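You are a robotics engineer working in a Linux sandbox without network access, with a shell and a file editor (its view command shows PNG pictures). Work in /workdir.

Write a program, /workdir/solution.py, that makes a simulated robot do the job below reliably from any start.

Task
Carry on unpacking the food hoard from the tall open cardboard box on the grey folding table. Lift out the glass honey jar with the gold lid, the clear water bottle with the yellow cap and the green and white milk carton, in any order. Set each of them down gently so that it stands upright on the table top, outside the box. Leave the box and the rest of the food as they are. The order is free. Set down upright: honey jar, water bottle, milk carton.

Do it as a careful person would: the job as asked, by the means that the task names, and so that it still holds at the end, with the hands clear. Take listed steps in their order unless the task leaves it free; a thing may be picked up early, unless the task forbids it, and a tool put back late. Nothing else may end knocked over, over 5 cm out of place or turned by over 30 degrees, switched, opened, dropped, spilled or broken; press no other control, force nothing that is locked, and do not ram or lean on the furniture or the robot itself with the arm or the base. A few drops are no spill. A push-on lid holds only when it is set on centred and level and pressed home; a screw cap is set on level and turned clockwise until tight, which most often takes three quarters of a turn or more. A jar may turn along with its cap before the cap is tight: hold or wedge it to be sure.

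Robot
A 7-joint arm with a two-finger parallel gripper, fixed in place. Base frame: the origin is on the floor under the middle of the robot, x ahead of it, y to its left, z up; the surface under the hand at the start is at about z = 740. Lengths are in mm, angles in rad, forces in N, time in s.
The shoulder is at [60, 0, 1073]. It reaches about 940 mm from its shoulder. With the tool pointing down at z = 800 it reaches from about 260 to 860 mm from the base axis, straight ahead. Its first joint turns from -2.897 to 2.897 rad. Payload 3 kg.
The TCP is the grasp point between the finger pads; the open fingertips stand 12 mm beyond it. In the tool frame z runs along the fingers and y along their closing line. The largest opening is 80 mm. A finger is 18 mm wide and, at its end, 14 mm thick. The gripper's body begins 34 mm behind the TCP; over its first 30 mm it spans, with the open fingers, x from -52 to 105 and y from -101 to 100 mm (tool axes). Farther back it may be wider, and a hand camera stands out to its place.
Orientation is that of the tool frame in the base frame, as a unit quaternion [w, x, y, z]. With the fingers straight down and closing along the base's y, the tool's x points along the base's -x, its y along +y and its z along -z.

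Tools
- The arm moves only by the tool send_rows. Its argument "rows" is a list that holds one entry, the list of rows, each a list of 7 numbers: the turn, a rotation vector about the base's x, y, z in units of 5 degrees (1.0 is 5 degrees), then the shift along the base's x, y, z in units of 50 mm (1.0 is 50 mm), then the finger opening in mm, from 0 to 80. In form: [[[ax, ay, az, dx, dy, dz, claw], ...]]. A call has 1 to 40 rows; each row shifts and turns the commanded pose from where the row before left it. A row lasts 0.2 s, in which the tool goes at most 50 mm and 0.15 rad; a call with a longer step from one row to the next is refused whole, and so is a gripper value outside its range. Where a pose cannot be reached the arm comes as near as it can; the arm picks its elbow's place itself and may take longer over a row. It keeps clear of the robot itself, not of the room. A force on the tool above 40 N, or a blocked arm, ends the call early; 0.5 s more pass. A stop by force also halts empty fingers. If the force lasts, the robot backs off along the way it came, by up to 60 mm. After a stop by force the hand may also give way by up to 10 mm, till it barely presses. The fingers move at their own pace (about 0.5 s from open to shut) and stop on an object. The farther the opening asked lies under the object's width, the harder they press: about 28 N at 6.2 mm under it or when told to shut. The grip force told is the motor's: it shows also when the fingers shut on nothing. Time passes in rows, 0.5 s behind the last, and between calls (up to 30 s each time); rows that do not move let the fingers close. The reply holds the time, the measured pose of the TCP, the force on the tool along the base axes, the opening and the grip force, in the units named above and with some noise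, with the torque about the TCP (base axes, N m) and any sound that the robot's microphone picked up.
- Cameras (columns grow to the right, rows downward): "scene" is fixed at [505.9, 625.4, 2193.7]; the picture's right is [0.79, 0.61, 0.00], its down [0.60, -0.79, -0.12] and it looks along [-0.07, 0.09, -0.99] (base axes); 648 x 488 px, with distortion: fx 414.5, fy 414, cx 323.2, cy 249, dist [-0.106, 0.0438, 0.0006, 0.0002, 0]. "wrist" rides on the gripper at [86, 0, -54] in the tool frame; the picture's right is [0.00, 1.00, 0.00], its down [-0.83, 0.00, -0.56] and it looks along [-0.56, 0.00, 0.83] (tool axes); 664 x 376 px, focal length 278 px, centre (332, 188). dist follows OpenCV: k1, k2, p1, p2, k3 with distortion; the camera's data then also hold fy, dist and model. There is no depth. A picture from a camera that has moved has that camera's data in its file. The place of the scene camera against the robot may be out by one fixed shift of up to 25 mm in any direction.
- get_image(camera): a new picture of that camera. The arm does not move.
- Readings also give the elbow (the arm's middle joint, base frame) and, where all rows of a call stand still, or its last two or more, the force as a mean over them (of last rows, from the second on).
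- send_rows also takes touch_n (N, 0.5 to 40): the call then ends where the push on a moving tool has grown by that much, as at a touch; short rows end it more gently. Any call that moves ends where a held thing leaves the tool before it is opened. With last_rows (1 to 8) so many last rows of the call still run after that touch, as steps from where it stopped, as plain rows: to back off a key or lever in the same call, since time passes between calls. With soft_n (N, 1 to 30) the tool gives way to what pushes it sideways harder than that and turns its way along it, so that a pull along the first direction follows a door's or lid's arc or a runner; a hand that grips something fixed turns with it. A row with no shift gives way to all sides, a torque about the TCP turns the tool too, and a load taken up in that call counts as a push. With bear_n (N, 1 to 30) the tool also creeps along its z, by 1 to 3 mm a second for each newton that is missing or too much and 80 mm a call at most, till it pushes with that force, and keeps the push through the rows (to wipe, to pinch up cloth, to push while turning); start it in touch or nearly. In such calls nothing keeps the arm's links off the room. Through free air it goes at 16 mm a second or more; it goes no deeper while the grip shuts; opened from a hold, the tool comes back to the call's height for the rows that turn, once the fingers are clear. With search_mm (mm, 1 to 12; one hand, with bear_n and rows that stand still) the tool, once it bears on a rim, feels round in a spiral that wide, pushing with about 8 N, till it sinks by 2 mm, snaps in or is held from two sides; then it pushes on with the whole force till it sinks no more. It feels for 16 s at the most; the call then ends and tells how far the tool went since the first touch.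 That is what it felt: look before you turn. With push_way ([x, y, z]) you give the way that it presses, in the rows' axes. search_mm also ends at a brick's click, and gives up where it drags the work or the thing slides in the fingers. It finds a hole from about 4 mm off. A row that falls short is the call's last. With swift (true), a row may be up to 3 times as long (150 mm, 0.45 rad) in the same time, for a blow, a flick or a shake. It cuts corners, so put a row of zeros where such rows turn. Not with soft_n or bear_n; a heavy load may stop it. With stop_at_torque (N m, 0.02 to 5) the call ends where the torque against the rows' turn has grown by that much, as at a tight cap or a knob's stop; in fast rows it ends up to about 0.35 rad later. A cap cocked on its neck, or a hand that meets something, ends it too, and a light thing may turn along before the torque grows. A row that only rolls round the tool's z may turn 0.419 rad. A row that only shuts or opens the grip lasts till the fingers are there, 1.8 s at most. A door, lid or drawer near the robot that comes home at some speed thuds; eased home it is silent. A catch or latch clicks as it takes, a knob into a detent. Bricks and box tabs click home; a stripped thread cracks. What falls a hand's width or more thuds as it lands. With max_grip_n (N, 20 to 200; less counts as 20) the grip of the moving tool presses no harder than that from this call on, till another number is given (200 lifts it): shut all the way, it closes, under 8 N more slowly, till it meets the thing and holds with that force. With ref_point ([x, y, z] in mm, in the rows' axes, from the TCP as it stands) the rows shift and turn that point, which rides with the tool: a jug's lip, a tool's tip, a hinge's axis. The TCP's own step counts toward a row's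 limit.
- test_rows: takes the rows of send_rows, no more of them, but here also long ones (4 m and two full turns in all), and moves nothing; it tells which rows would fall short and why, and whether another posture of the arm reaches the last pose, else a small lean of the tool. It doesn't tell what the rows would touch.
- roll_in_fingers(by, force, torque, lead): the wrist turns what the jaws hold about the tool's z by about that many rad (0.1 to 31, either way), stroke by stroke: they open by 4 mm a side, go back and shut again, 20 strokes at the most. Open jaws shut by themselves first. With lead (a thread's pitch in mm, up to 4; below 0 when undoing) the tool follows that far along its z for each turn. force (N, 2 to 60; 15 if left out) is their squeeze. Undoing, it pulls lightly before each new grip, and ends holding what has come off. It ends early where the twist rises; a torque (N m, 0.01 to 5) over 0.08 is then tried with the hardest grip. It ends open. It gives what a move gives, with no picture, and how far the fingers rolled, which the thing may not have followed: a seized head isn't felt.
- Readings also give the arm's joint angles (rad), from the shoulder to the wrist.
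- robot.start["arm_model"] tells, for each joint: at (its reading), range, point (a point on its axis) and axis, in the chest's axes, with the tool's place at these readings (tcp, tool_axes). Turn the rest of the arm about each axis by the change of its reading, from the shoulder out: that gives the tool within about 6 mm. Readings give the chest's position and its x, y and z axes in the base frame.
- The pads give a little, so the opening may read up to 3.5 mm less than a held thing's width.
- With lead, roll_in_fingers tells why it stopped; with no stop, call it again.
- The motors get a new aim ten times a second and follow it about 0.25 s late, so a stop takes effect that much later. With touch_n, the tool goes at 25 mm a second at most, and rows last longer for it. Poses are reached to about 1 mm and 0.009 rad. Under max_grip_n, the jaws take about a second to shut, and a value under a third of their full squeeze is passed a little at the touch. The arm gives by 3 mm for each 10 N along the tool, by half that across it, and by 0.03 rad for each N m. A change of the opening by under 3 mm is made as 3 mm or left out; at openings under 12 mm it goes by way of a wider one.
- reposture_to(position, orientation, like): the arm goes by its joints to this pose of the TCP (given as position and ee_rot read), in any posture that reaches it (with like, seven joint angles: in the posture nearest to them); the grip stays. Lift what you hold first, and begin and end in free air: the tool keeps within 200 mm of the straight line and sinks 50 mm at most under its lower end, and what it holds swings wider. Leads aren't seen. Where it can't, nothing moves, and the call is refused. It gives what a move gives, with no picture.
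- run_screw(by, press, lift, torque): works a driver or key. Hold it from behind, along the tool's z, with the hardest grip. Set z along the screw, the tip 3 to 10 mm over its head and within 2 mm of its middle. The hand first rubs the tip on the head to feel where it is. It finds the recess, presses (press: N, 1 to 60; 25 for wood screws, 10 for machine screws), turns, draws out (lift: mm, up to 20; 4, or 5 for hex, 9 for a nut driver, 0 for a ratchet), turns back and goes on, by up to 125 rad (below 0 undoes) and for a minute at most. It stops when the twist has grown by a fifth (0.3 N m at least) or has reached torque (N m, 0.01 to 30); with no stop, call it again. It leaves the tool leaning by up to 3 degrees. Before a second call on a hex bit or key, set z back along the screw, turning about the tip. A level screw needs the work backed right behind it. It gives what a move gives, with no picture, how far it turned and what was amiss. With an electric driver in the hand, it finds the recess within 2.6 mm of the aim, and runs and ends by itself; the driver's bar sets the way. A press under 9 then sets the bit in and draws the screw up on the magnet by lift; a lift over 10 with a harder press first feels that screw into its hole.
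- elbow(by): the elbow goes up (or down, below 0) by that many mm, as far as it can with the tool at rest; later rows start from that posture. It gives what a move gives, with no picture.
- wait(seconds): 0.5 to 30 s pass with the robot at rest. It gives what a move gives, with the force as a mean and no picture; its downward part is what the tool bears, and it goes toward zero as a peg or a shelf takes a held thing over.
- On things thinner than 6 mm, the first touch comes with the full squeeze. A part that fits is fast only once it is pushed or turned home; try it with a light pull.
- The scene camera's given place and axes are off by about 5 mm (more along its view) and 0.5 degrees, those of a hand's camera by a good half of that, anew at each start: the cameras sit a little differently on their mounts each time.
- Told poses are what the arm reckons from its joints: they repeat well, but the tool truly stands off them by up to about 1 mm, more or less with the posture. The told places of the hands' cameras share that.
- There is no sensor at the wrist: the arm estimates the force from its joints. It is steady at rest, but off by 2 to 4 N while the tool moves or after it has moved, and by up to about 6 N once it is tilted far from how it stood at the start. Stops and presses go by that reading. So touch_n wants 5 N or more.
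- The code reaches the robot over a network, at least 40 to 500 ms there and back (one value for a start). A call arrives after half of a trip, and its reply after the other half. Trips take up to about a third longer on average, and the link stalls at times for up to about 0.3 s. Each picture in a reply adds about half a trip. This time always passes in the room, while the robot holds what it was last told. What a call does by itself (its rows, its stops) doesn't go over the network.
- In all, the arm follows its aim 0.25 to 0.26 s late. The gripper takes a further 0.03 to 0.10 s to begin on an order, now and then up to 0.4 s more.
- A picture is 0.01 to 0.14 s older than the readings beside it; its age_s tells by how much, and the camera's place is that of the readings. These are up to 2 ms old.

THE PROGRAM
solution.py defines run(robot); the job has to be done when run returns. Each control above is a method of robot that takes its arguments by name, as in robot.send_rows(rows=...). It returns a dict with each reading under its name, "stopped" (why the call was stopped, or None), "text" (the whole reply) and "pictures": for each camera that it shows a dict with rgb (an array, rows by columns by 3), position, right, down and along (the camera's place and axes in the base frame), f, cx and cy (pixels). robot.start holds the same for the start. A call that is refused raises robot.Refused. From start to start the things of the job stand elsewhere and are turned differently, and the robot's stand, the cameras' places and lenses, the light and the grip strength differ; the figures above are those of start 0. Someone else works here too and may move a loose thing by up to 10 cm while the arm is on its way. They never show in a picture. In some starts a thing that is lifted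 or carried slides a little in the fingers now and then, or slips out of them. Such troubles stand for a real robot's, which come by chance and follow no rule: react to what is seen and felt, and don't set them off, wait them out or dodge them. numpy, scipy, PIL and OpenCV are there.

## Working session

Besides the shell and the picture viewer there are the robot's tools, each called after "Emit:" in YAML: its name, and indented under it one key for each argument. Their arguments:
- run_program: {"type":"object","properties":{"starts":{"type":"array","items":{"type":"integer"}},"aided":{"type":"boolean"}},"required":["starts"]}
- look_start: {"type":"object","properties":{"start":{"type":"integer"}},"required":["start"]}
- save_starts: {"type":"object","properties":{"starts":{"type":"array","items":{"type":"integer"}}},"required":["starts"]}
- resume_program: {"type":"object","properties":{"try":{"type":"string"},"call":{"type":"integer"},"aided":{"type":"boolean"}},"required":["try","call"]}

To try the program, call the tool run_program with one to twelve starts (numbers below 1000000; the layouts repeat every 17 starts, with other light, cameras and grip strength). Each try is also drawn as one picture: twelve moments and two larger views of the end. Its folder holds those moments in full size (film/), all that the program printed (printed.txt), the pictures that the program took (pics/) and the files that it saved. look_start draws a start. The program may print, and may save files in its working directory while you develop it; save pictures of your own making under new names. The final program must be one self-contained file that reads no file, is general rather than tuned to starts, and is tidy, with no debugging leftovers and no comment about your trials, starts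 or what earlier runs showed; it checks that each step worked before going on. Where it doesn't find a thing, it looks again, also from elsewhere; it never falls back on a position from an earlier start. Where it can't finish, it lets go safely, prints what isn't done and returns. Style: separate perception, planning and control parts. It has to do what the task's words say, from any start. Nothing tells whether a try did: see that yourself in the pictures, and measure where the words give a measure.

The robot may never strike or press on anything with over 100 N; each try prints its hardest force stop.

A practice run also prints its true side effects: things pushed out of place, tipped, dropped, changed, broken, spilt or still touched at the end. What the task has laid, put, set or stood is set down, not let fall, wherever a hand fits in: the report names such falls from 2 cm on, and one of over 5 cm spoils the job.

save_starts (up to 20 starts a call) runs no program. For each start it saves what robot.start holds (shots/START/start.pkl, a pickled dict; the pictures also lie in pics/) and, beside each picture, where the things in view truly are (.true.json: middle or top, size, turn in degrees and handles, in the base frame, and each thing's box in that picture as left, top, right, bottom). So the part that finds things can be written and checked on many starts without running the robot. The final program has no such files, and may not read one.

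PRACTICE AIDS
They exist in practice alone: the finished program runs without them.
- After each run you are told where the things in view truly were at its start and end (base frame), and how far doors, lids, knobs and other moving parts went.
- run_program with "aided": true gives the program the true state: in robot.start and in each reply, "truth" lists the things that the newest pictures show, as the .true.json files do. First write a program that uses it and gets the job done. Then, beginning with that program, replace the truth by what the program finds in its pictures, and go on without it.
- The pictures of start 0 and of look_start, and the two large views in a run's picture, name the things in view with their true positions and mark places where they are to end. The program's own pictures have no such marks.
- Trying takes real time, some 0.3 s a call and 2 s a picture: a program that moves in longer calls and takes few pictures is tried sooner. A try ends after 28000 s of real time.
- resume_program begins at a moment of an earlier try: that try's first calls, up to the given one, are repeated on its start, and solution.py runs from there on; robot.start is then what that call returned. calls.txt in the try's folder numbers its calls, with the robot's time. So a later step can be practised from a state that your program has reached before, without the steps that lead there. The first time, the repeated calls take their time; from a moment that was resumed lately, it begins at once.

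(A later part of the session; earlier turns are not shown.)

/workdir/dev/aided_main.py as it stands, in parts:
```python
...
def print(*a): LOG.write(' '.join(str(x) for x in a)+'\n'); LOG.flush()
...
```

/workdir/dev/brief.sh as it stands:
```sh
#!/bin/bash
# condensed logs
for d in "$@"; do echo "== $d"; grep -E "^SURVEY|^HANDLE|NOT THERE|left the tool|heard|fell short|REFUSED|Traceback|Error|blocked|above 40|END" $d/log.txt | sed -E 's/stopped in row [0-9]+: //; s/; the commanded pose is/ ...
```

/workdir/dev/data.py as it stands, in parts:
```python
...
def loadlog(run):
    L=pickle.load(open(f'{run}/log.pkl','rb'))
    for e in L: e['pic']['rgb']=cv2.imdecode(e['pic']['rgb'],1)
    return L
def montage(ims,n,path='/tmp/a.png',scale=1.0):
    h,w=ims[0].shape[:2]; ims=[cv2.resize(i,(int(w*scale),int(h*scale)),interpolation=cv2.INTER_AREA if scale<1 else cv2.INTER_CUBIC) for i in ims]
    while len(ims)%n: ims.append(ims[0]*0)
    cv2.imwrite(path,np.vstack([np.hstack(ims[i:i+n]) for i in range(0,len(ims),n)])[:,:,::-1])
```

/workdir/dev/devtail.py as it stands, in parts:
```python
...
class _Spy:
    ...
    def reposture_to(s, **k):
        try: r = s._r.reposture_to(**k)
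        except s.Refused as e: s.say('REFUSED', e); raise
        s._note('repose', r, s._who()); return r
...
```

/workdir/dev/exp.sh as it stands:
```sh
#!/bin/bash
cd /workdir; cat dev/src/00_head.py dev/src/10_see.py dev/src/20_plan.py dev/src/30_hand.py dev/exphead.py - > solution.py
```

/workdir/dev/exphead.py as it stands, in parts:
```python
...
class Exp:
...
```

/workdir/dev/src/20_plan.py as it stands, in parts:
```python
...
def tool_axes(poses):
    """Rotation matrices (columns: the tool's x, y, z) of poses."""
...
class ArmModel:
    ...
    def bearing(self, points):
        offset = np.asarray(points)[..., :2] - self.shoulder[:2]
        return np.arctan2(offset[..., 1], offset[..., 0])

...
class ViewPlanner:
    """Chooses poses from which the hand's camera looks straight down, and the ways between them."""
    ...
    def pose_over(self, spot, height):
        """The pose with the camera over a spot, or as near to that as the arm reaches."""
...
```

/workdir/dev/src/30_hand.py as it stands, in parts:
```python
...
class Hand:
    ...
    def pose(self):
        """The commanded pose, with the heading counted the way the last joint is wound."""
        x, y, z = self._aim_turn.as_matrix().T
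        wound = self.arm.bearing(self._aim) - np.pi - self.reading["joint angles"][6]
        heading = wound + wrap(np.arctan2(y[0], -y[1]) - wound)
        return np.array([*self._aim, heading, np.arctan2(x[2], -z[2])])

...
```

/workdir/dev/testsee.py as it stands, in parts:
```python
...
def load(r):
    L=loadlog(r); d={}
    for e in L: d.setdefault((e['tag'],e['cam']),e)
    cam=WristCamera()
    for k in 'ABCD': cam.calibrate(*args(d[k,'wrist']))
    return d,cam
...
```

```bash
cd /workdir; dev/brief.sh runs/020_start*; cat runs/020_start49/log.txt; cat runs/020_start49/calls.txt | cut -c1-160; cat dev/data.py
```

```text
== runs/020_start35
SURVEY t26 ('in', ['jar [-0.6  1.2  0.5]', 'bot [-0.9  2.   0.5]', 'car [ 0.1  1.1 -0.2]'], 'out', [], 4, 'lamp', 0)
HANDLE honey jar [ 640.5  589.3 1042.3] h 0 lean 25 open 80.0 short 7.0 rim False place [400.  740.  818.7] merit 32
SURVEY t82 ('in', ['bot [-0.8  1.9  0.5]', 'car [0.3 1.2 0.1]'], 'out', ['jar [-0.6  1.3  1.3]'], 4, 'lamp', 0)
HANDLE water bottle [ 736.5  520.6 1054.6] h 0 lean 45 open 42.0 short 5.0 rim False place [280.  700.  941.1] merit 29
SURVEY t135 ('in', ['car [0.3 1.1 0.2]'], 'out', ['jar [-0.6  1.4  0.7]', 'bot [-0.3  2.  -0. ]'], 4, 'lamp', 0)
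HANDLE-EASE milk carton [ 758.   442.8 1047.5] h 13 lean 40 open 80.0 short 19.0 rim True place [360.  360.  919.5] merit 30
SURVEY t178 ('in', ['car [-0.2  0.8 -0.1]'], 'out', ['jar [-0.8  2.  -0.2]', 'bot [-0.3  2.3 -0.9]'], 4, 'lamp', 0)
HANDLE milk carton [ 745.5  455.6 1032.3] h 11 lean 35 open 80.0 short 4.0 rim False place [360.  360.  919.5] merit 30
SURVEY t230 ('in', [], 'out', ['jar [-0.5  2.1 -0. ]', 'bot [-0.2  2.2 -0.2]', 'car [ 0.   1.9 -2.3]'], 4, 'lamp', 0)
END t 229.8
== runs/020_start36
REFUSED it found no way there; nothing moved
REFUSED it found no way there; nothing moved
SURVEY t31 ('in', ['jar [-0.3  0.2  2.1]', 'bot [-0.9  0.   1.7]', 'car [ 0.  -0.8  1.1]'], 'out', [], 3, 'lamp', 0)
HANDLE honey jar [ -12.3  737.  1037.1] h -15 lean 5 open 80.0 short 0.0 rim False place [-360.  620.  812.] merit 48
REFUSED it found no way there; nothing moved
REFUSED it found no way there; nothing moved
SURVEY t91 ('in', ['bot [-0.9 -0.1  1.8]', 'car [-0.1 -0.6  1.3]'], 'out', ['jar [ 1.2 -2.   2.8]'], 3, 'lamp', 0)
HANDLE water bottle [ 104.   755.9 1053.6] h 0 lean 20 open 42.0 short 2.0 rim False place [-280.   740.   938.8] merit 39
REFUSED it found no way there; nothing moved
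REFUSED it found no way there; nothing moved
SURVEY t147 ('in', ['car [-0.1 -0.6  1.2]'], 'out', ['jar [ 0.5 -0.3 -3.7]', 'bot [ 0.7 -1.1 -1.8]'], 3, 'lamp', 0)
HANDLE-EASE milk carton [ 173.9  715.6 1047.1] h 9 lean 15 open 80.0 short 17.0 rim True place [-280.  460.  919.] merit 37
REFUSED it found no way there; nothing moved
REFUSED it found no way there; nothing moved
SURVEY t194 ('in', ['car [ 0.1 -1.   1. ]'], 'out', ['jar [ 0.5 -1.1 -1.2]', 'bot [ 0.8 -1.1 -2.3]'], 3, 'lamp', 0)
HANDLE milk carton [ 160.1  715.5 1033. ] h 8 lean 10 open 72.0 short 3.0 rim False place [-400.  460.  919.] merit 37
REFUSED it found no way there; nothing moved
REFUSED it found no way there; nothing moved
SURVEY t254 ('in', [], 'out', ['jar [ 0.6 -0.8  0.3]', 'bot [ 1.  -0.9 -0.6]', 'car [ -2.4  -3.  -14.8]'], 3, 'lamp', 0)
END t 253.7
== runs/020_start37
SURVEY t33 ('in', ['jar [-1.3 -1.  -1. ]', 'bot [-1.2 -0.8  1.3]', 'car [-1.3  1.2  1.5]'], 'out', [], 3, 'lamp', 14)
HANDLE honey jar [ 223.4 -811.8 1040.7] h 0 lean 25 open 80.0 short 7.0 rim False place [   0.  -660.   818.7] merit 17
  28 lift rows t55 [223.6, -811.5, 1125.7] o 0.0 g 16.3 F [1.6, -0.9, -0.8] q3 0.3  jar rel [   0    0 -115] foot 963 tilt 0 the held thing left the tool 
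SURVEY t75 ('in', ['jar [-0.7 -0.6 -0.6]', 'bot [-1.1 -0.8  1.7]', 'car [-1.1  1.2  1.3]'], 'out', [], 3, 'lamp', 14)
HANDLE honey jar [ 223.  -811.3 1041.1] h 0 lean 25 open 80.0 short 7.0 rim False place [   0.  -660.   818.7] merit 18
SURVEY t137 ('in', ['bot [-1.2 -0.9  1.5]', 'car [-1.2  1.2  1.2]'], 'out', ['jar [-0.1  1.8 -8.8]'], 3, 'lamp', 14)
HANDLE water bottle [ 203.6 -695.4 1051.4] h 0 lean 10 open 55.0 short 0.0 rim False place [-320. -720.  937.] merit 19
SURVEY t194 ('in', ['car [-1.1  1.3  1.4]'], 'out', ['jar [ -0.7   2.3 -10.4]', 'bot [-0.7  0.3  1.9]'], 3, 'lamp', 14)
HANDLE-EASE milk carton [ 243.9 -625.7 1046.4] h -107 lean 0 open 80.0 short 16.0 rim True place [   0. -780.  917.] merit 29
SURVEY t242 ('in', ['car [-1.1  0.8  0.8]'], 'out', ['jar [-0.5  2.2 -8.6]', 'bot [-0.6  0.3  1.6]'], 3, 'lamp', 14)
HANDLE milk carton [ 244.9 -642.2 1030.8] h -107 lean 0 open 80.0 short 1.0 rim False place [   0. -780.  917.] merit 28
  121 lift rows t261 [244.3, -641.7, 1136.7] o 0.0 g 16.5 F [0.6, 2.2, -1.3] q3 0.1  car rel [   3   -1 -182] foot 853 tilt 0 the held thing left the tool 
SURVEY t285 ('in', ['car [-0.1  0.1  1. ]'], 'out', ['jar [ 0.   1.7 -7.6]', 'bot [-0.4  0.3  1. ]'], 3, 'lamp', 14)
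HANDLE milk carton [ 246.9 -642.9 1031. ] h -107 lean 0 open 80.0 short 1.0 rim False place [   0. -780.  917.] merit 27
SURVEY t340 ('in', [], 'out', ['jar [ -0.2   3.6 -14.1]', 'bot [-0.3  0.3  1.8]', 'car [0.7 1.1 2.8]'], 3, 'lamp', 14)
END t 340.1
== runs/020_start40
SURVEY t34 ('in', ['jar [-0.9  0.6 -0.6]', 'bot [-0.8  1.9  1. ]', 'car [0.8 0.6 0.1]'], 'out', [], 4, 'lamp', 0)
HANDLE honey jar [ 611.1  630.4 1041. ] h 0 lean 30 open 80.0 short 7.0 rim False place [360.  820.  818.6] merit 30
  29 lift rows t57 [611.4, 629.9, 1143.8] o 0.0 g 27.3 F [1.2, -1.6, 0.5] q3 0.1  jar rel [   1  -27 -133] foot 963 tilt 0 the held thing left the tool  heard: thud
SURVEY t81 ('in', ['jar [-0.6  0.5 -0.7]', 'bot [-0.5  1.6  0.8]', 'car [1.  0.3 0. ]'], 'out', [], 4, 'lamp', 0)
HANDLE honey jar [ 610.7  602.7 1041.1] h 0 lean 20 open 80.0 short 7.0 rim False place [260.  640.  818.8] merit 32
SURVEY t145 ('in', ['bot [-0.6  1.7  1.3]', 'car [1.  0.4 0.3]'], 'out', ['jar [-1.3  0.3 -2.8]'], 4, 'lamp', 0)
HANDLE water bottle [ 708.1  561.8 1060.2] h 15 lean 50 open 55.0 short 10.0 rim False place [340.  740.  945.9] merit 22
SURVEY t202 ('in', ['car [ 1.2  0.4 -0.3]'], 'out', ['jar [-1.   0.9 -2.5]', 'bot [-1.3  0.5 -1.9]'], 4, 'lamp', 0)
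HANDLE-EASE milk carton [ 729.8  484.1 1046. ] h 9 lean 40 open 80.0 short 18.0 rim True place [380.  360.  919.5] merit 31
SURVEY t251 ('in', ['car [1.1 0.1 0.1]'], 'out', ['jar [-0.8  0.9 -2.8]', 'bot [-1.2  0.6 -2.8]'], 4, 'lamp', 0)
HANDLE milk carton [ 716.9  496.9 1032.5] h 8 lean 35 open 80.0 short 4.0 rim False place [380.  360.  919.5] merit 31
SURVEY t308 ('in', [], 'out', ['jar [-0.8  0.9 -3.4]', 'bot [-1.1  0.6 -1.9]', 'car [ 2.  -0.8 -5.7]'], 4, 'lamp', 0)
END t 307.7
== runs/020_start49
REFUSED it found no way there; nothing moved
REFUSED it found no way there; nothing moved
REFUSED it found no way there; nothing moved
REFUSED it found no way there; nothing moved
REFUSED it found no way there; nothing moved
REFUSED it found no way there; nothing moved
REFUSED it found no way there; nothing moved
REFUSED it found no way there; nothing moved
REFUSED it found no way there; nothing moved
SURVEY t29 None
END t 28.9
== runs/020_start54
SURVEY t33 ('in', ['jar [-0.4 -2.2 -0.6]', 'bot [-0.7 -1.4  0.5]', 'car [-0.3  0.5  0.4]'], 'out', [], 2, 'lamp', 18)
HANDLE honey jar [ 224.3 -813.  1041.1] h 0 lean 25 open 80.0 short 7.0 rim False place [   0.  -660.   818.7] merit 13
SURVEY t86 ('in', ['bot [-0.9 -1.4  0.4]', 'car [-0.5  0.5  0.4]'], 'out', ['jar [ 1.9 -0.7 -5.8]'], 2, 'lamp', 17)
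HANDLE water bottle [ 204.  -695.9 1050.4] h 0 lean 10 open 55.0 short 0.0 rim False place [-320. -660.  937.] merit 20
SURVEY t134 ('in', ['car [-0.5  0.7  0.3]'], 'out', ['jar [ 1.6 -0.5 -8.3]', 'bot [ 0.2 -1.  -1.1]'], 2, 'lamp', 18)
HANDLE-EASE milk carton [ 244.5 -626.3 1046.3] h -107 lean 0 open 80.0 short 17.0 rim True place [   0. -780.  917.] merit 27
SURVEY t176 ('in', ['car [-0.4  0.1  0.3]'], 'out', ['jar [ 2.2 -0.3 -9.7]', 'bot [ 0.4 -0.9 -1.7]'], 2, 'lamp', 18)
HANDLE milk carton [ 244.6 -644.9 1030.3] h -106 lean 0 open 80.0 short 1.0 rim False place [   0. -780.  917.] merit 28
SURVEY t228 ('in', [], 'out', ['jar [ 1.9 -0.4 -7.6]', 'bot [ 0.5 -1.1 -1.1]', 'car [ 1.9 -1.   2.6]'], 2, 'lamp', 16)
END t 227.6
REFUSED it found no way there; nothing moved
REFUSED it found no way there; nothing moved
REFUSED it found no way there; nothing moved
REFUSED it found no way there; nothing moved
REFUSED it found no way there; nothing moved
REFUSED it found no way there; nothing moved
REFUSED it found no way there; nothing moved
REFUSED it found no way there; nothing moved
REFUSED it found no way there; nothing moved
SURVEY t29 None
END t 28.9
1 0.1 s get_image
2 5.9 s send_rows
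3 6.0 s get_image
4 14.6 s send_rows
5 14.7 s get_image
6 15.4 s get_image
7 16.9 s send_rows
8 16.9 s get_image
9 18.4 s send_rows
10 18.5 s get_image
11 19.3 s get_image
12 20.8 s send_rows
13 20.9 s get_image
14 22.7 s send_rows
15 22.7 s get_image
16 23.6 s get_image
17 25.1 s send_rows
18 25.2 s get_image
19 26.7 s send_rows
20 26.7 s get_image
21 27.3 s get_image
22 28.9 s send_rows
23 28.9 s get_image
import pickle, cv2, glob, numpy as np
def loadlog(run):
    L=pickle.load(open(f'{run}/log.pkl','rb'))
    for e in L: e['pic']['rgb']=cv2.imdecode(e['pic']['rgb'],1)
    return L
def montage(ims,n,path='/tmp/a.png',scale=1.0):
    h,w=ims[0].shape[:2]; ims=[cv2.resize(i,(int(w*scale),int(h*scale)),interpolation=cv2.INTER_AREA if scale<1 else cv2.INTER_CUBIC) for i in ims]
    while len(ims)%n: ims.append(ims[0]*0)
    cv2.imwrite(path,np.vstack([np.hstack(ims[i:i+n]) for i in range(0,len(ims),n)])[:,:,::-1])
```

```bash
cd /workdir; cat > /tmp/q.py <<'E'
import sys; sys.path.insert(0,'dev')
from replay import *
L=loadlog('runs/020_start49')
for e in L: print(e['n'],e['tag'],e['cam'],e['position'],np.round(e['joints'],2))
montage([cv2.resize(e['pic']['rgb'],(664,376)) for e in L[:9]],3,scale=0.7)
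st=pickle.load(open('shots/49/start.pkl','rb')); print(st['position'],st['joint angles'],st['elbow'])
for n in (2,15,19,32,36,53,66,70): 
    st=pickle.load(open(f'shots/{n}/start.pkl','rb')); print(n,st['position'],st['joint angles'],st['elbow'])
E
python /tmp/q.py
```

```text
1 survey/survey_box/box_guesses scene [-209.8, 352.5, 1182.0] [ 1.2 -0.6  0.8  2.1  0.4  1.4  1.9]
3 survey/survey_box wrist [-155.3, 474.3, 1216.8] [-0.1 -1.2  1.1  1.6  1.1  2.2 -0.3]
5 survey/survey_box/box_guesses wrist [-414.7, 292.5, 1285.3] [ 1.3 -0.8  1.   2.   0.9  1.1 -3.6]
6 survey/survey_box/box_guesses scene [-414.7, 292.5, 1285.3] [ 1.3 -0.8  1.   2.   0.9  1.1 -3.6]
8 survey/survey_box wrist [-414.7, 292.5, 1285.4] [ 1.3 -0.8  1.   2.   0.9  1.1 -3.6]
10 survey/survey_box/box_guesses wrist [-414.7, 292.5, 1285.4] [ 1.3 -0.8  1.   2.   0.9  1.1 -3.6]
11 survey/survey_box/box_guesses scene [-414.7, 292.5, 1285.4] [ 1.3 -0.8  1.   2.   0.9  1.1 -3.6]
13 survey/survey_box wrist [-414.7, 292.5, 1285.4] [ 1.3 -0.8  1.   2.   0.9  1.1 -3.6]
15 survey/survey_box/box_guesses wrist [-414.7, 292.5, 1285.4] [ 1.3 -0.8  1.   2.   0.9  1.1 -3.6]
16 survey/survey_box/box_guesses scene [-414.7, 292.5, 1285.4] [ 1.3 -0.8  1.   2.   0.9  1.1 -3.6]
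18 survey/survey_box wrist [-414.7, 292.5, 1285.4] [ 1.3 -0.8  1.   2.   0.9  1.1 -3.6]
20 survey/survey_box/box_guesses wrist [-414.7, 292.5, 1285.4] [ 1.3 -0.8  1.   2.   0.9  1.1 -3.6]
21 survey/survey_box/box_guesses scene [-414.7, 292.5, 1285.4] [ 1.3 -0.8  1.   2.   0.9  1.1 -3.6]
23 survey/survey_box wrist [-414.7, 292.5, 1285.4] [ 1.3 -0.8  1.   2.   0.9  1.1 -3.6]
[-209.8, 352.5, 1182.0] [1.237, -0.565, 0.787, 2.154, 0.394, 1.422, 1.878] [-34.0, -94.1, 1370.9]
2 [168.3, 533.8, 1255.9] [1.34, -0.038, 0.03, 1.639, 0.002, 1.543, 1.37] [74.2, 69.0, 1392.1]
15 [45.0, 492.8, 1221.5] [0.71, -0.314, 0.763, 1.918, 0.215, 1.456, 1.424] [-8.0, 17.0, 1392.0]
19 [-93.3, 530.3, 1189.0] [0.314, -0.298, 1.379, 1.798, 0.297, 1.408, 1.634] [-39.1, 52.9, 1379.8]
32 [58.0, 446.9, 1209.9] [1.121, -0.389, 0.375, 2.089, 0.143, 1.417, 1.45] [11.1, -30.8, 1393.9]
36 [291.2, 284.2, 1204.5] [0.799, -0.613, 0.066, 2.311, 0.038, 1.44, 0.85] [-24.0, -78.0, 1379.0]
53 [181.3, 529.5, 1240.7] [1.339, -0.051, 0.007, 1.693, 0.0, 1.499, 1.346] [74.9, 65.2, 1392.9]
66 [-112.9, 466.8, 1197.1] [1.421, -0.229, 0.454, 1.97, 0.101, 1.377, 1.845] [23.9, 6.0, 1398.0]
70 [259.4, 360.0, 1244.2] [1.004, -0.454, 0.047, 2.087, 0.021, 1.51, 1.045] [22.2, -52.0, 1393.0]
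```

View /tmp/a.png

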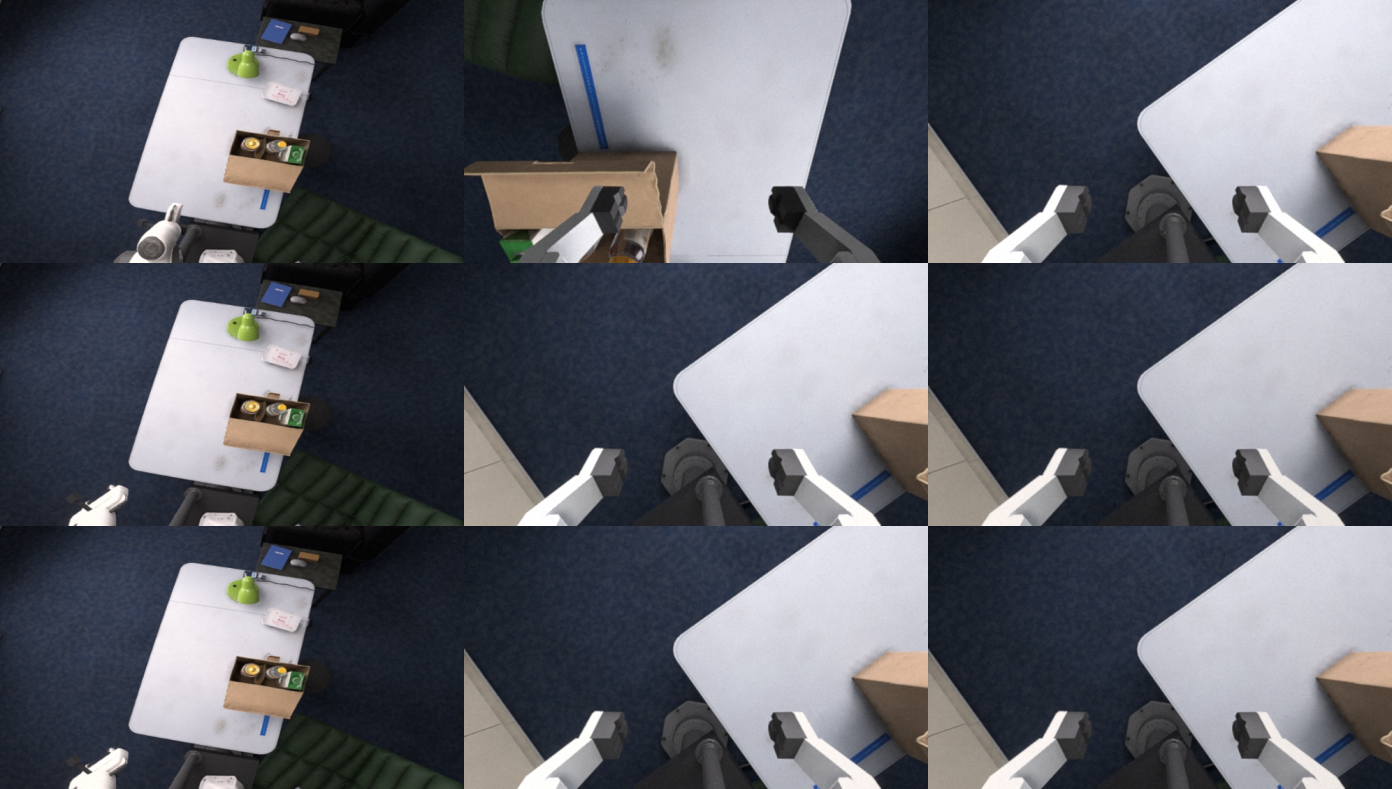

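```bash
cd /workdir; cat > /tmp/q.py <<'E'
import pickle, numpy as np
np.set_printoptions(suppress=True, precision=2, linewidth=200)
for n in range(17):
    st=pickle.load(open(f'shots/{n}/start.pkl','rb')); m=st['arm_model']
    p=np.array(st['position']); 
    print(n, 'b %.2f'%np.arctan2(p[1],p[0]-60), np.array(st['joint angles']), np.array(m['range']).ravel())
for n in range(77):
    st=pickle.load(open(f'shots/{n}/start.pkl','rb')); p=np.array(st['position']); b=np.arctan2(p[1],p[0]-60)
    if abs(b)>1.2 or abs(st['joint angles'][2])>0.3: print(n,n%17,'b %.2f'%b, np.array(st['joint angles']))
E
python /tmp/q.py; python - <<'E'
import sys; sys.path.insert(0,'/workdir/dev')
import os; os.chdir('/workdir')
from data import *
import glob
for r in ['runs/020_start36','runs/020_start37']:
    L=loadlog(r); print(r)
    for e in L[:12]: print(e['n'],e['tag'],e['cam'],e['position'],np.round(e['joints'],2))
E
```

```text
0 b 0.98 [ 0.88 -0.46  0.08  2.06  0.03  1.54  0.95] [-2.86  2.86 -1.73  1.73 -2.86  2.86  0.1   3.04 -2.86  2.86 -0.58  3.12 -3.65  2.08]
1 b 1.57 [ 1.24 -0.57  0.24  2.15  0.13  1.54  1.44] [-2.86  2.86 -1.73  1.73 -2.86  2.86  0.1   3.04 -2.86  2.86 -0.58  3.12 -3.65  2.08]
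2 b 1.37 [ 1.34 -0.04  0.03  1.64  0.    1.54  1.37] [-2.86  2.86 -1.73  1.73 -2.86  2.86  0.1   3.04 -2.86  2.86 -0.58  3.12 -3.65  2.08]
3 b -0.66 [-0.39 -0.73 -0.18  2.29 -0.12  1.57 -0.52] [-2.86  2.86 -1.73  1.73 -2.86  2.86  0.1   3.04 -2.86  2.86 -0.58  3.12 -3.65  2.08]
4 b 1.55 [ 1.22 -0.62  0.25  2.29  0.14  1.46  1.41] [-2.86  2.86 -1.73  1.73 -2.86  2.86  0.1   3.04 -2.86  2.86 -0.58  3.12 -3.65  2.08]
5 b 0.57 [ 0.48 -0.38  0.08  1.96  0.03  1.55  0.55] [-2.86  2.86 -1.73  1.73 -2.86  2.86  0.1   3.04 -2.86  2.86 -0.58  3.12 -3.65  2.08]
6 b 0.44 [ 0.38 -0.4   0.05  2.21  0.02  1.33  0.42] [-2.86  2.86 -1.73  1.73 -2.86  2.86  0.1   3.04 -2.86  2.86 -0.58  3.12 -3.65  2.08]
7 b 1.30 [ 1.26 -0.29  0.04  1.94  0.01  1.49  1.29] [-2.86  2.86 -1.73  1.73 -2.86  2.86  0.1   3.04 -2.86  2.86 -0.58  3.12 -3.65  2.08]
8 b 1.18 [ 1.1  -0.61  0.05  2.14  0.03  1.61  1.15] [-2.86  2.86 -1.73  1.73 -2.86  2.86  0.1   3.04 -2.86  2.86 -0.58  3.12 -3.65  2.08]
9 b 0.66 [ 0.58 -0.38  0.07  1.99  0.02  1.52  0.64] [-2.86  2.86 -1.73  1.73 -2.86  2.86  0.1   3.04 -2.86  2.86 -0.58  3.12 -3.65  2.08]
10 b -0.39 [-0.3  -0.51 -0.07  2.17 -0.03  1.49 -0.36] [-2.86  2.86 -1.73  1.73 -2.86  2.86  0.1   3.04 -2.86  2.86 -0.58  3.12 -3.65  2.08]
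11 b 1.38 [ 1.32 -0.51  0.05  2.32  0.03  1.33  1.36] [-2.86  2.86 -1.73  1.73 -2.86  2.86  0.1   3.04 -2.86  2.86 -0.58  3.12 -3.65  2.08]
12 b 0.28 [ 0.26 -0.21  0.02  1.84  0.    1.51  0.27] [-2.86  2.86 -1.73  1.73 -2.86  2.86  0.1   3.04 -2.86  2.86 -0.58  3.12 -3.65  2.08]
13 b 1.08 [ 1.04 -0.21  0.04  1.78  0.01  1.57  1.08] [-2.86  2.86 -1.73  1.73 -2.86  2.86  0.1   3.04 -2.86  2.86 -0.58  3.12 -3.65  2.08]
14 b 0.02 [ 0.   -0.55  0.02  2.29  0.01  1.4   0.01] [-2.86  2.86 -1.73  1.73 -2.86  2.86  0.1   3.04 -2.86  2.86 -0.58  3.12 -3.65  2.08]
15 b 1.60 [ 0.71 -0.31  0.76  1.92  0.21  1.46  1.42] [-2.86  2.86 -1.73  1.73 -2.86  2.86  0.1   3.04 -2.86  2.86 -0.58  3.12 -3.65  2.08]
16 b 1.11 [ 1.07 -0.31  0.03  2.03  0.01  1.43  1.1 ] [-2.86  2.86 -1.73  1.73 -2.86  2.86  0.1   3.04 -2.86  2.86 -0.58  3.12 -3.65  2.08]
1 1 b 1.57 [ 1.24 -0.57  0.24  2.15  0.13  1.54  1.44]
2 2 b 1.37 [ 1.34 -0.04  0.03  1.64  0.    1.54  1.37]
4 4 b 1.55 [ 1.22 -0.62  0.25  2.29  0.14  1.46  1.41]
7 7 b 1.30 [ 1.26 -0.29  0.04  1.94  0.01  1.49  1.29]
11 11 b 1.38 [ 1.32 -0.51  0.05  2.32  0.03  1.33  1.36]
15 15 b 1.60 [ 0.71 -0.31  0.76  1.92  0.21  1.46  1.42]
18 1 b 1.53 [ 1.2  -0.43  0.27  2.15  0.11  1.41  1.43]
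19 2 b 1.85 [ 0.31 -0.3   1.38  1.8   0.3   1.41  1.63]
20 3 b -1.77 [-1.77  0.03  0.    1.58  0.    1.53 -1.77]
25 8 b 1.52 [ 1.19 -0.49  0.25  2.1   0.12  1.52  1.41]
28 11 b 1.43 [ 1.34 -0.47  0.07  2.24  0.04  1.37  1.4 ]
31 14 b 1.28 [ 1.26 -0.17  0.02  1.91  0.    1.4   1.28]
32 15 b 1.58 [ 1.12 -0.39  0.38  2.09  0.14  1.42  1.45]
33 16 b 1.33 [ 1.3  -0.06  0.04  1.65  0.    1.54  1.33]
37 3 b -1.94 [-1.87 -0.26 -0.06  2.03 -0.02  1.37 -1.92]
38 4 b 1.57 [ 1.13 -0.31  0.39  2.05  0.12  1.39  1.47]
45 11 b 1.59 [ 1.14 -0.34  0.38  1.98  0.12  1.48  1.48]
49 15 b 2.22 [ 1.24 -0.56  0.79  2.15  0.39  1.42  1.88]
50 16 b 1.58 [ 1.13 -0.32  0.39  2.06  0.12  1.38  1.48]
53 2 b 1.35 [ 1.34 -0.05  0.01  1.69  0.    1.5   1.35]
55 4 b 1.75 [ 1.22 -0.53  0.38  2.06  0.19  1.58  1.56]
57 6 b 1.54 [ 1.3  -0.07  0.23  1.88  0.02  1.32  1.52]
66 15 b 1.93 [ 1.42 -0.23  0.45  1.97  0.1   1.38  1.84]
71 3 b -2.07 [-2.   -0.28 -0.06  1.99 -0.02  1.44 -2.06]
73 5 b 1.26 [ 1.33 -0.52 -0.06  2.12 -0.03  1.54  1.29]
runs/020_start36
1 survey/survey_box/box_guesses scene [291.2, 284.2, 1204.5] [ 0.8  -0.61  0.07  2.31  0.04  1.44  0.85]
3 survey/survey_box wrist [75.0, 648.8, 1286.9] [ 1.48 -0.05  0.06  1.79  0.    0.81 -3.14]
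5 survey/survey_box/box_views wrist [152.6, 692.4, 1187.4] [ 1.41  0.13  0.03  1.82 -0.    0.6  -3.14]
7 survey/survey_box/box_views wrist [-17.9, 694.9, 1187.0] [ 1.7   0.13 -0.02  1.82  0.    0.6  -3.14]
8 survey/survey_table scene [-17.9, 694.9, 1187.0] [ 1.7   0.13 -0.02  1.82  0.    0.6  -3.14]
10 survey/survey_table/table_views wrist [-134.8, 774.3, 1286.4] [ 1.77  0.53  0.08  0.98 -0.05  1.04 -3.12]
12 survey/survey_table/table_views wrist [-273.4, 522.1, 1287.6] [ 0.29  0.37  2.03  1.87 -0.51  0.88 -2.82]
14 survey/survey_table/table_views wrist [-362.2, 389.9, 1288.3] [ 0.96  1.1   2.16  1.93 -1.29  1.43 -2.43]
16 survey/survey_box wrist [62.9, 638.7, 1287.4] [ 1.46 -0.08  0.1   1.82  0.01  0.81 -3.15]
18 survey/survey_box/box_views wrist [-21.8, 694.3, 1187.2] [ 1.51  0.13  0.18  1.82 -0.05  0.6  -3.1 ]
20 survey/survey_box/box_views wrist [147.5, 693.5, 1186.7] [ 1.34  0.13  0.12  1.82 -0.03  0.6  -3.12]
22 take/still_there/still_there wrist [-10.9, 736.7, 1107.9] [ 1.57  0.58  0.16  1.16 -0.12  1.31 -2.82]
runs/020_start37
1 survey/survey_box/box_guesses scene [-110.7, -447.6, 1196.6] [-1.87 -0.26 -0.06  2.03 -0.02  1.37 -1.92]
3 survey/survey_box wrist [259.7, -690.6, 1287.5] [-1.7   0.21  0.46  1.48 -0.14  0.88 -3.06]
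5 survey/survey_box/box_views wrist [218.1, -608.5, 1187.0] [-0.74 -0.1  -0.57  2.08 -0.09  0.55 -3.08]
7 survey/survey_box/box_views wrist [218.6, -782.6, 1186.6] [-1.61  0.49  0.32  1.32 -0.21  0.76 -3.04]
8 survey/survey_table scene [218.6, -782.6, 1186.6] [-1.61  0.49  0.32  1.32 -0.21  0.76 -3.04]
10 survey/survey_table/table_views wrist [-12.2, -755.6, 1286.6] [-1.66  0.34 -0.01  1.27  0.    0.94 -3.14]
12 survey/survey_table/table_views wrist [508.5, -660.7, 1286.9] [-1.01  0.54  0.05  0.97 -0.03  1.04 -3.13]
15 survey/survey_table/table_views wrist [-396.1, -656.4, 1286.6] [-2.14  0.54 -0.06  0.97  0.04  1.04 -3.16]
17 survey/survey_box wrist [272.2, -698.2, 1286.8] [-1.45  0.23  0.2   1.44 -0.08  0.88 -3.09]
19 survey/survey_box/box_views wrist [213.1, -610.4, 1187.2] [-0.82 -0.09 -0.5   2.08 -0.09  0.55 -3.08]
21 survey/survey_box/box_views wrist [213.6, -783.7, 1186.8] [-1.64  0.5   0.34  1.32 -0.24  0.76 -3.02]
23 take/still_there/still_there wrist [223.5, -811.8, 1111.6] [-1.57  0.73  0.31  1.07 -0.26  0.94 -3.04]
```

```bash
cd /workdir; dev/exp.sh <<'E'
def run(robot):
    e=Exp(robot); h=e.h; vp=ViewPlanner(e.arm)
    def rp(pose, like='auto', tag=''):
        turn=Rotation.from_matrix(tool_axes(pose)); j=h.reading['joint angles']; b=e.arm.bearing(pose)
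        kw={}
        if like=='auto': kw['like']=[float(x) for x in [b,j[1],0,j[3],0,j[5],b-np.pi-pose[3]]]
        elif like is not None: kw['like']=[float(x) for x in like]
        try:
            h.reading=robot.reposture_to(position=pose[:3].tolist(),orientation=np.roll(turn.as_quat(),1).tolist(),**kw); h._aim,h._aim_turn=h.position,h.rotation
            print(tag,'ok',pose, np.round(h.reading['joint angles'],2), h.reading['time_s']); return True
        except robot.Refused as r: print(tag,'REF',pose,r); return False
    np.set_printoptions(precision=2)
    print(h.pose)
    p=h.pose
    rp(p,tag='same pose')
    g=vp.pose_over(np.array([60,723.]),1380)
    rp(g,None,'nolike')
    rp(g,tag='like')
    for b in (1.7,1.9,2.1,2.3,2.5,2.6,2.3,1.9,1.5):
        g=vp.pose_over(np.array([60,0])+650*np.array([np.cos(b),np.sin(b)]),1380)
        rp(g,tag='b%.1f'%b) or rp(g,[b,0.1,0,1.7,0,0.85,-np.pi],'fixedlike') or rp(g,None,'nolike')
    print(robot.test_rows(rows=[[[0,0,0,-5,0,0,80]]])['text'])
E
```

```text
(no output)
```

Emit:
run_program:
  starts: [49]
  aided: true

```text
start 49: the program ran to its end; ended at 12 s after 29 calls; force stops 0; side effects: none; picture: runs/021_start49/film.png
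truly, at the start (base frame, mm): honey jar middle [-12.0, 778.0, 1011.0], turned -90.0 degrees; folding table top [-155.0, 890.0, 740.0], turned -90.0 degrees; water bottle middle [105.0, 798.0, 960.0], turned -90.0 degrees; long life milk carton middle [173.0, 758.0, 955.0], turned -90.0 degrees; tuck flap middle [51.0, 558.0, 1047.0], turned to 3.0 degrees (shut 0.0, open 90.0); cardboard box lid middle [58.0, 631.0, 1029.0], turned to 180.1 degrees (shut 0.0, open 180.0)
truly, at the end (base frame, mm): honey jar middle [-12.0, 778.0, 1011.0], turned -90.0 degrees; folding table top [-155.0, 890.0, 740.0], turned -90.0 degrees; water bottle middle [105.0, 798.0, 960.0], turned -90.0 degrees; long life milk carton middle [173.0, 758.0, 955.0], turned -90.0 degrees
truly, parts that move: tuck flap turns from 0 (shut) to 90 (open) degrees: 3 at the start, 3 to 3 on the way, 3 at the end; cardboard box lid turns from 0 (shut) to 180 (open) degrees: 180.1 at the start, 180.1 to 180.1 on the way, 180.1 at the end
.01  679.   1287.14    1.57    0.59] it found no way there; nothing moved
b1.7 REF [ -18.46  603.91 1287.14    1.7     0.59] it found no way there; nothing moved
fixedlike REF [ -18.46  603.91 1287.14    1.7     0.59] it found no way there; nothing moved
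nolike REF [ -18.46  603.91 1287.14    1.7     0.59] it found no way there; nothing moved
b1.9 REF [-136.86  576.26 1287.14    1.9     0.59] it found no way there; nothing moved
fixedlike REF [-136.86  576.26 1287.14    1.9     0.59] it found no way there; nothing moved
nolike REF [-136.86  576.26 1287.14    1.9     0.59] it found no way there; nothing moved
b2.1 REF [-247.41  525.64 1287.14    2.1     0.59] it found no way there; nothing moved
fixedlike REF [-247.41  525.64 1287.14    2.1     0.59] it found no way there; nothing moved
nolike REF [-247.41  525.64 1287.14    2.1     0.59] it found no way there; nothing moved
b2.3 REF [-345.69  454.07 1287.14    2.3     0.59] it found no way there; nothing moved
fixedlike REF [-345.69  454.07 1287.14    2.3     0.59] it found no way there; nothing moved
nolike REF [-345.69  454.07 1287.14    2.3     0.59] it found no way there; nothing moved
b2.5 REF [-427.79  364.4  1287.14    2.5     0.59] it found no way there; nothing moved
fixedlike REF [-427.79  364.4  1287.14    2.5     0.59] it found no way there; nothing moved
nolike ok [-427.79  364.4  1287.14    2.5     0.59] [ 1.58 -0.26  0.82  1.92  0.31  0.82 -3.35] 8.8
b2.6 ok [-461.73  313.88 1287.14    2.6     0.59] [ 2.53 -0.17  0.06  1.92  0.01  0.79 -3.15] 11.1
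b2.3 REF [-345.69  454.07 1287.14    2.3     0.59] it found no way there; nothing moved
fixedlike REF [-345.69  454.07 1287.14    2.3     0.59] it found no way there; nothing moved
nolike REF [-345.69  454.07 1287.14    2.3     0.59] it found no way there; nothing moved
b1.9 REF [-136.86  576.26 1287.14    1.9     0.59] it found no way there; nothing moved
fixedlike REF [-136.86  576.26 1287.14    1.9     0.59] it found no way there; nothing moved
nolike REF [-136.86  576.26 1287.14    1.9     0.59] it found no way there; nothing moved
b1.5 REF [ 103.09  607.48 1287.14    1.5     0.59] it found no way there; nothing moved
fixedlike REF [ 103.09  607.48 1287.14    1.5     0.59] it found no way there; nothing moved
nolike REF [ 103.09  607.48 1287.14    1.5     0.59] it found no way there; nothing moved
would fall short: row 1 (row 1: the arm would meet the robot's body; short by 25.0 mm and 0.0 rad; no clear posture reaches the last pose from here)
```

```bash
cd /workdir; head -c 900 runs/021_start49/printed.txt; ls runs/021_start49/film; python - <<'E'
import pickle
st=pickle.load(open('shots/49/start.pkl','rb'))
print(st.keys()); print(st['text'][:1500])
for n in range(17):
    st=pickle.load(open(f'shots/{n}/start.pkl','rb')); print(n, st['pictures']['scene']['position'], st['chest position'])
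E
```

```text
[-209.8   352.5  1182.     -3.14   -0.  ]
same pose REF [-209.8   352.5  1182.     -3.14   -0.  ] it found no way there; nothing moved
nolike REF [  60.01  679.   1287.14    1.57    0.59] it found no way there; nothing moved
like REF [  60.01  679.   1287.14    1.57    0.59] it found no way there; nothing moved
b1.7 REF [ -18.46  603.91 1287.14    1.7     0.59] it found no way there; nothing moved
fixedlike REF [ -18.46  603.91 1287.14    1.7     0.59] it found no way there; nothing moved
nolike REF [ -18.46  603.91 1287.14    1.7     0.59] it found no way there; nothing moved
b1.9 REF [-136.86  576.26 1287.14    1.9     0.59] it found no way there; nothing moved
fixedlike REF [-136.86  576.26 1287.14    1.9     0.59] it found no way there; nothing moved
nolike REF [-136.86  576.26 1287.14    1.9     0.59] it found no way there; nothing moved
b2.1 REF [-247.41  525.64 1287.14    2.1     00_0s.png
01_0s.png
02_0s.png
03_9s.png
04_9s.png
05_9s.png
06_9s.png
07_9s.png
08_9s.png
09_12s.png
10_12s.png
11_12s.png
dict_keys(['stopped', 'text', 'time_s', 'position', 'ee_rot', 'wrist_force', 'wrist_torque', 'opening', 'gripper_force', 'joint angles', 'elbow', 'chest position', 'chest axes', 'pictures', 'arm_model'])
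time_s: 0.0
position: [-209.8, 352.5, 1182.0]
ee_rot: [0.0, 0.0, 1.0, -0.001]
wrist_force: [0.0, 0.0, 0.0]
wrist_torque: [0.0, 0.0, 0.0]
opening: 80.0
gripper_force: 0.1
joint angles: [1.237, -0.565, 0.787, 2.154, 0.394, 1.422, 1.878]
elbow: [-34.0, -94.1, 1370.9]
chest position: [0.2, 0.0, 1072.9]
chest axes: [[1.0, 0.0, 0.0], [0.0, 1.0, 0.0], [0.0, 0.0, 1.0]]
0 [ 505.9  625.4 2193.7] [0.1, 0.1, 1073.0]
1 [ 192.   900.9 2110.7] [0.0, -0.0, 1073.1]
2 [-131.7  742.7 2179.1] [-0.1, -0.1, 1073.2]
3 [ 127.  -522.7 2265.7] [0.1, 0.1, 1073.1]
4 [ 324.8  639.9 2163.6] [-0.1, -0.0, 1072.9]
5 [ 671.5  513.3 2156.9] [-0.1, -0.1, 1072.9]
6 [ 454.3 1046.1 2146.7] [0.1, 0.2, 1073.0]
7 [ 411.6  650.  2151.8] [0.1, -0.0, 1072.9]
8 [ 240.5  909.1 2124.5] [-0.2, 0.1, 1072.9]
9 [ 545.8  536.6 2176.9] [-0.0, 0.0, 1073.1]
10 [ 653.9  514.1 2094.8] [0.0, 0.1, 1073.0]
11 [ 200.9  871.5 2120.3] [-0.0, -0.1, 1072.9]
12 [ 576.9 -179.  2084.3] [0.0, -0.2, 1073.0]
13 [ 540.   393.  2146.3] [0.1, -0.0, 1072.9]
14 [ 611.4  348.4 2152.5] [0.0, 0.0, 1072.9]
15 [-378.9  892.  2163.7] [-0.1, 0.1, 1073.0]
16 [ 363.1  813.2 2164.9] [0.0, 0.0, 1073.2]
```

View /workdir/runs/021_start49/film.png

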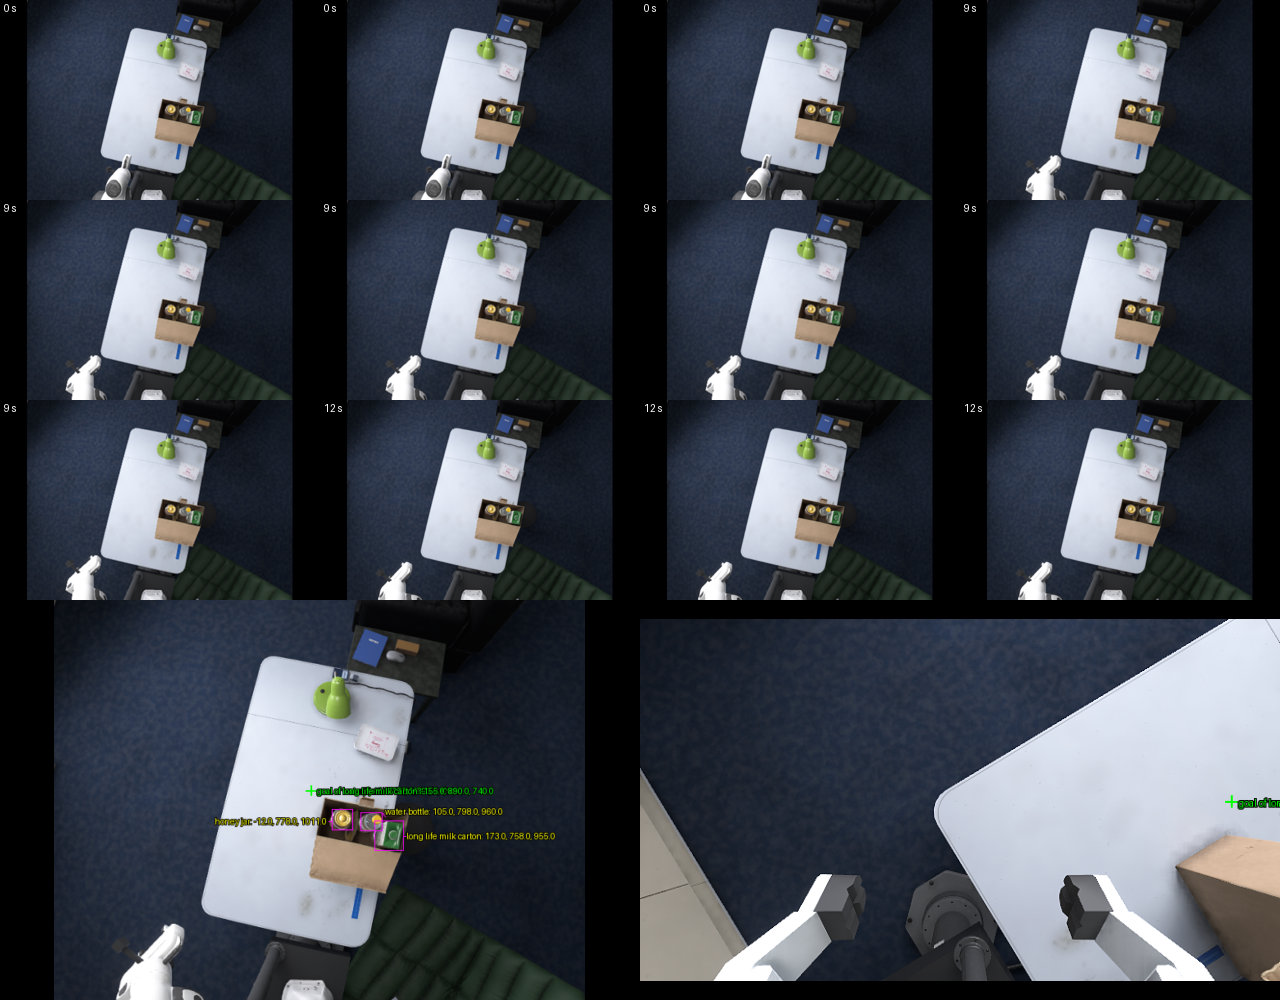

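```bash
cd /workdir; cat > /tmp/q.py <<'E'
import sys; sys.path.insert(0,'dev')
from replay import *
L=loadlog('runs/020_start49'); L2=loadlog('runs/020_start36')
ims=[L[2]['pic']['rgb'], L2[6]['pic']['rgb'],L2[7]['pic']['rgb'],cv2.resize(L[3]['pic']['rgb'],(664,376))]
for n in (0,12,14,10):
    st=pickle.load(open(f'shots/{n}/start.pkl','rb')); ims.append(cv2.resize(st['pictures']['scene']['rgb'],(664,376)))
ims=[(255*(i/255.)**0.55).astype(np.uint8) for i in ims]
montage(ims,2,scale=1.0)
E
python /tmp/q.py
```

```text
(no output)
```

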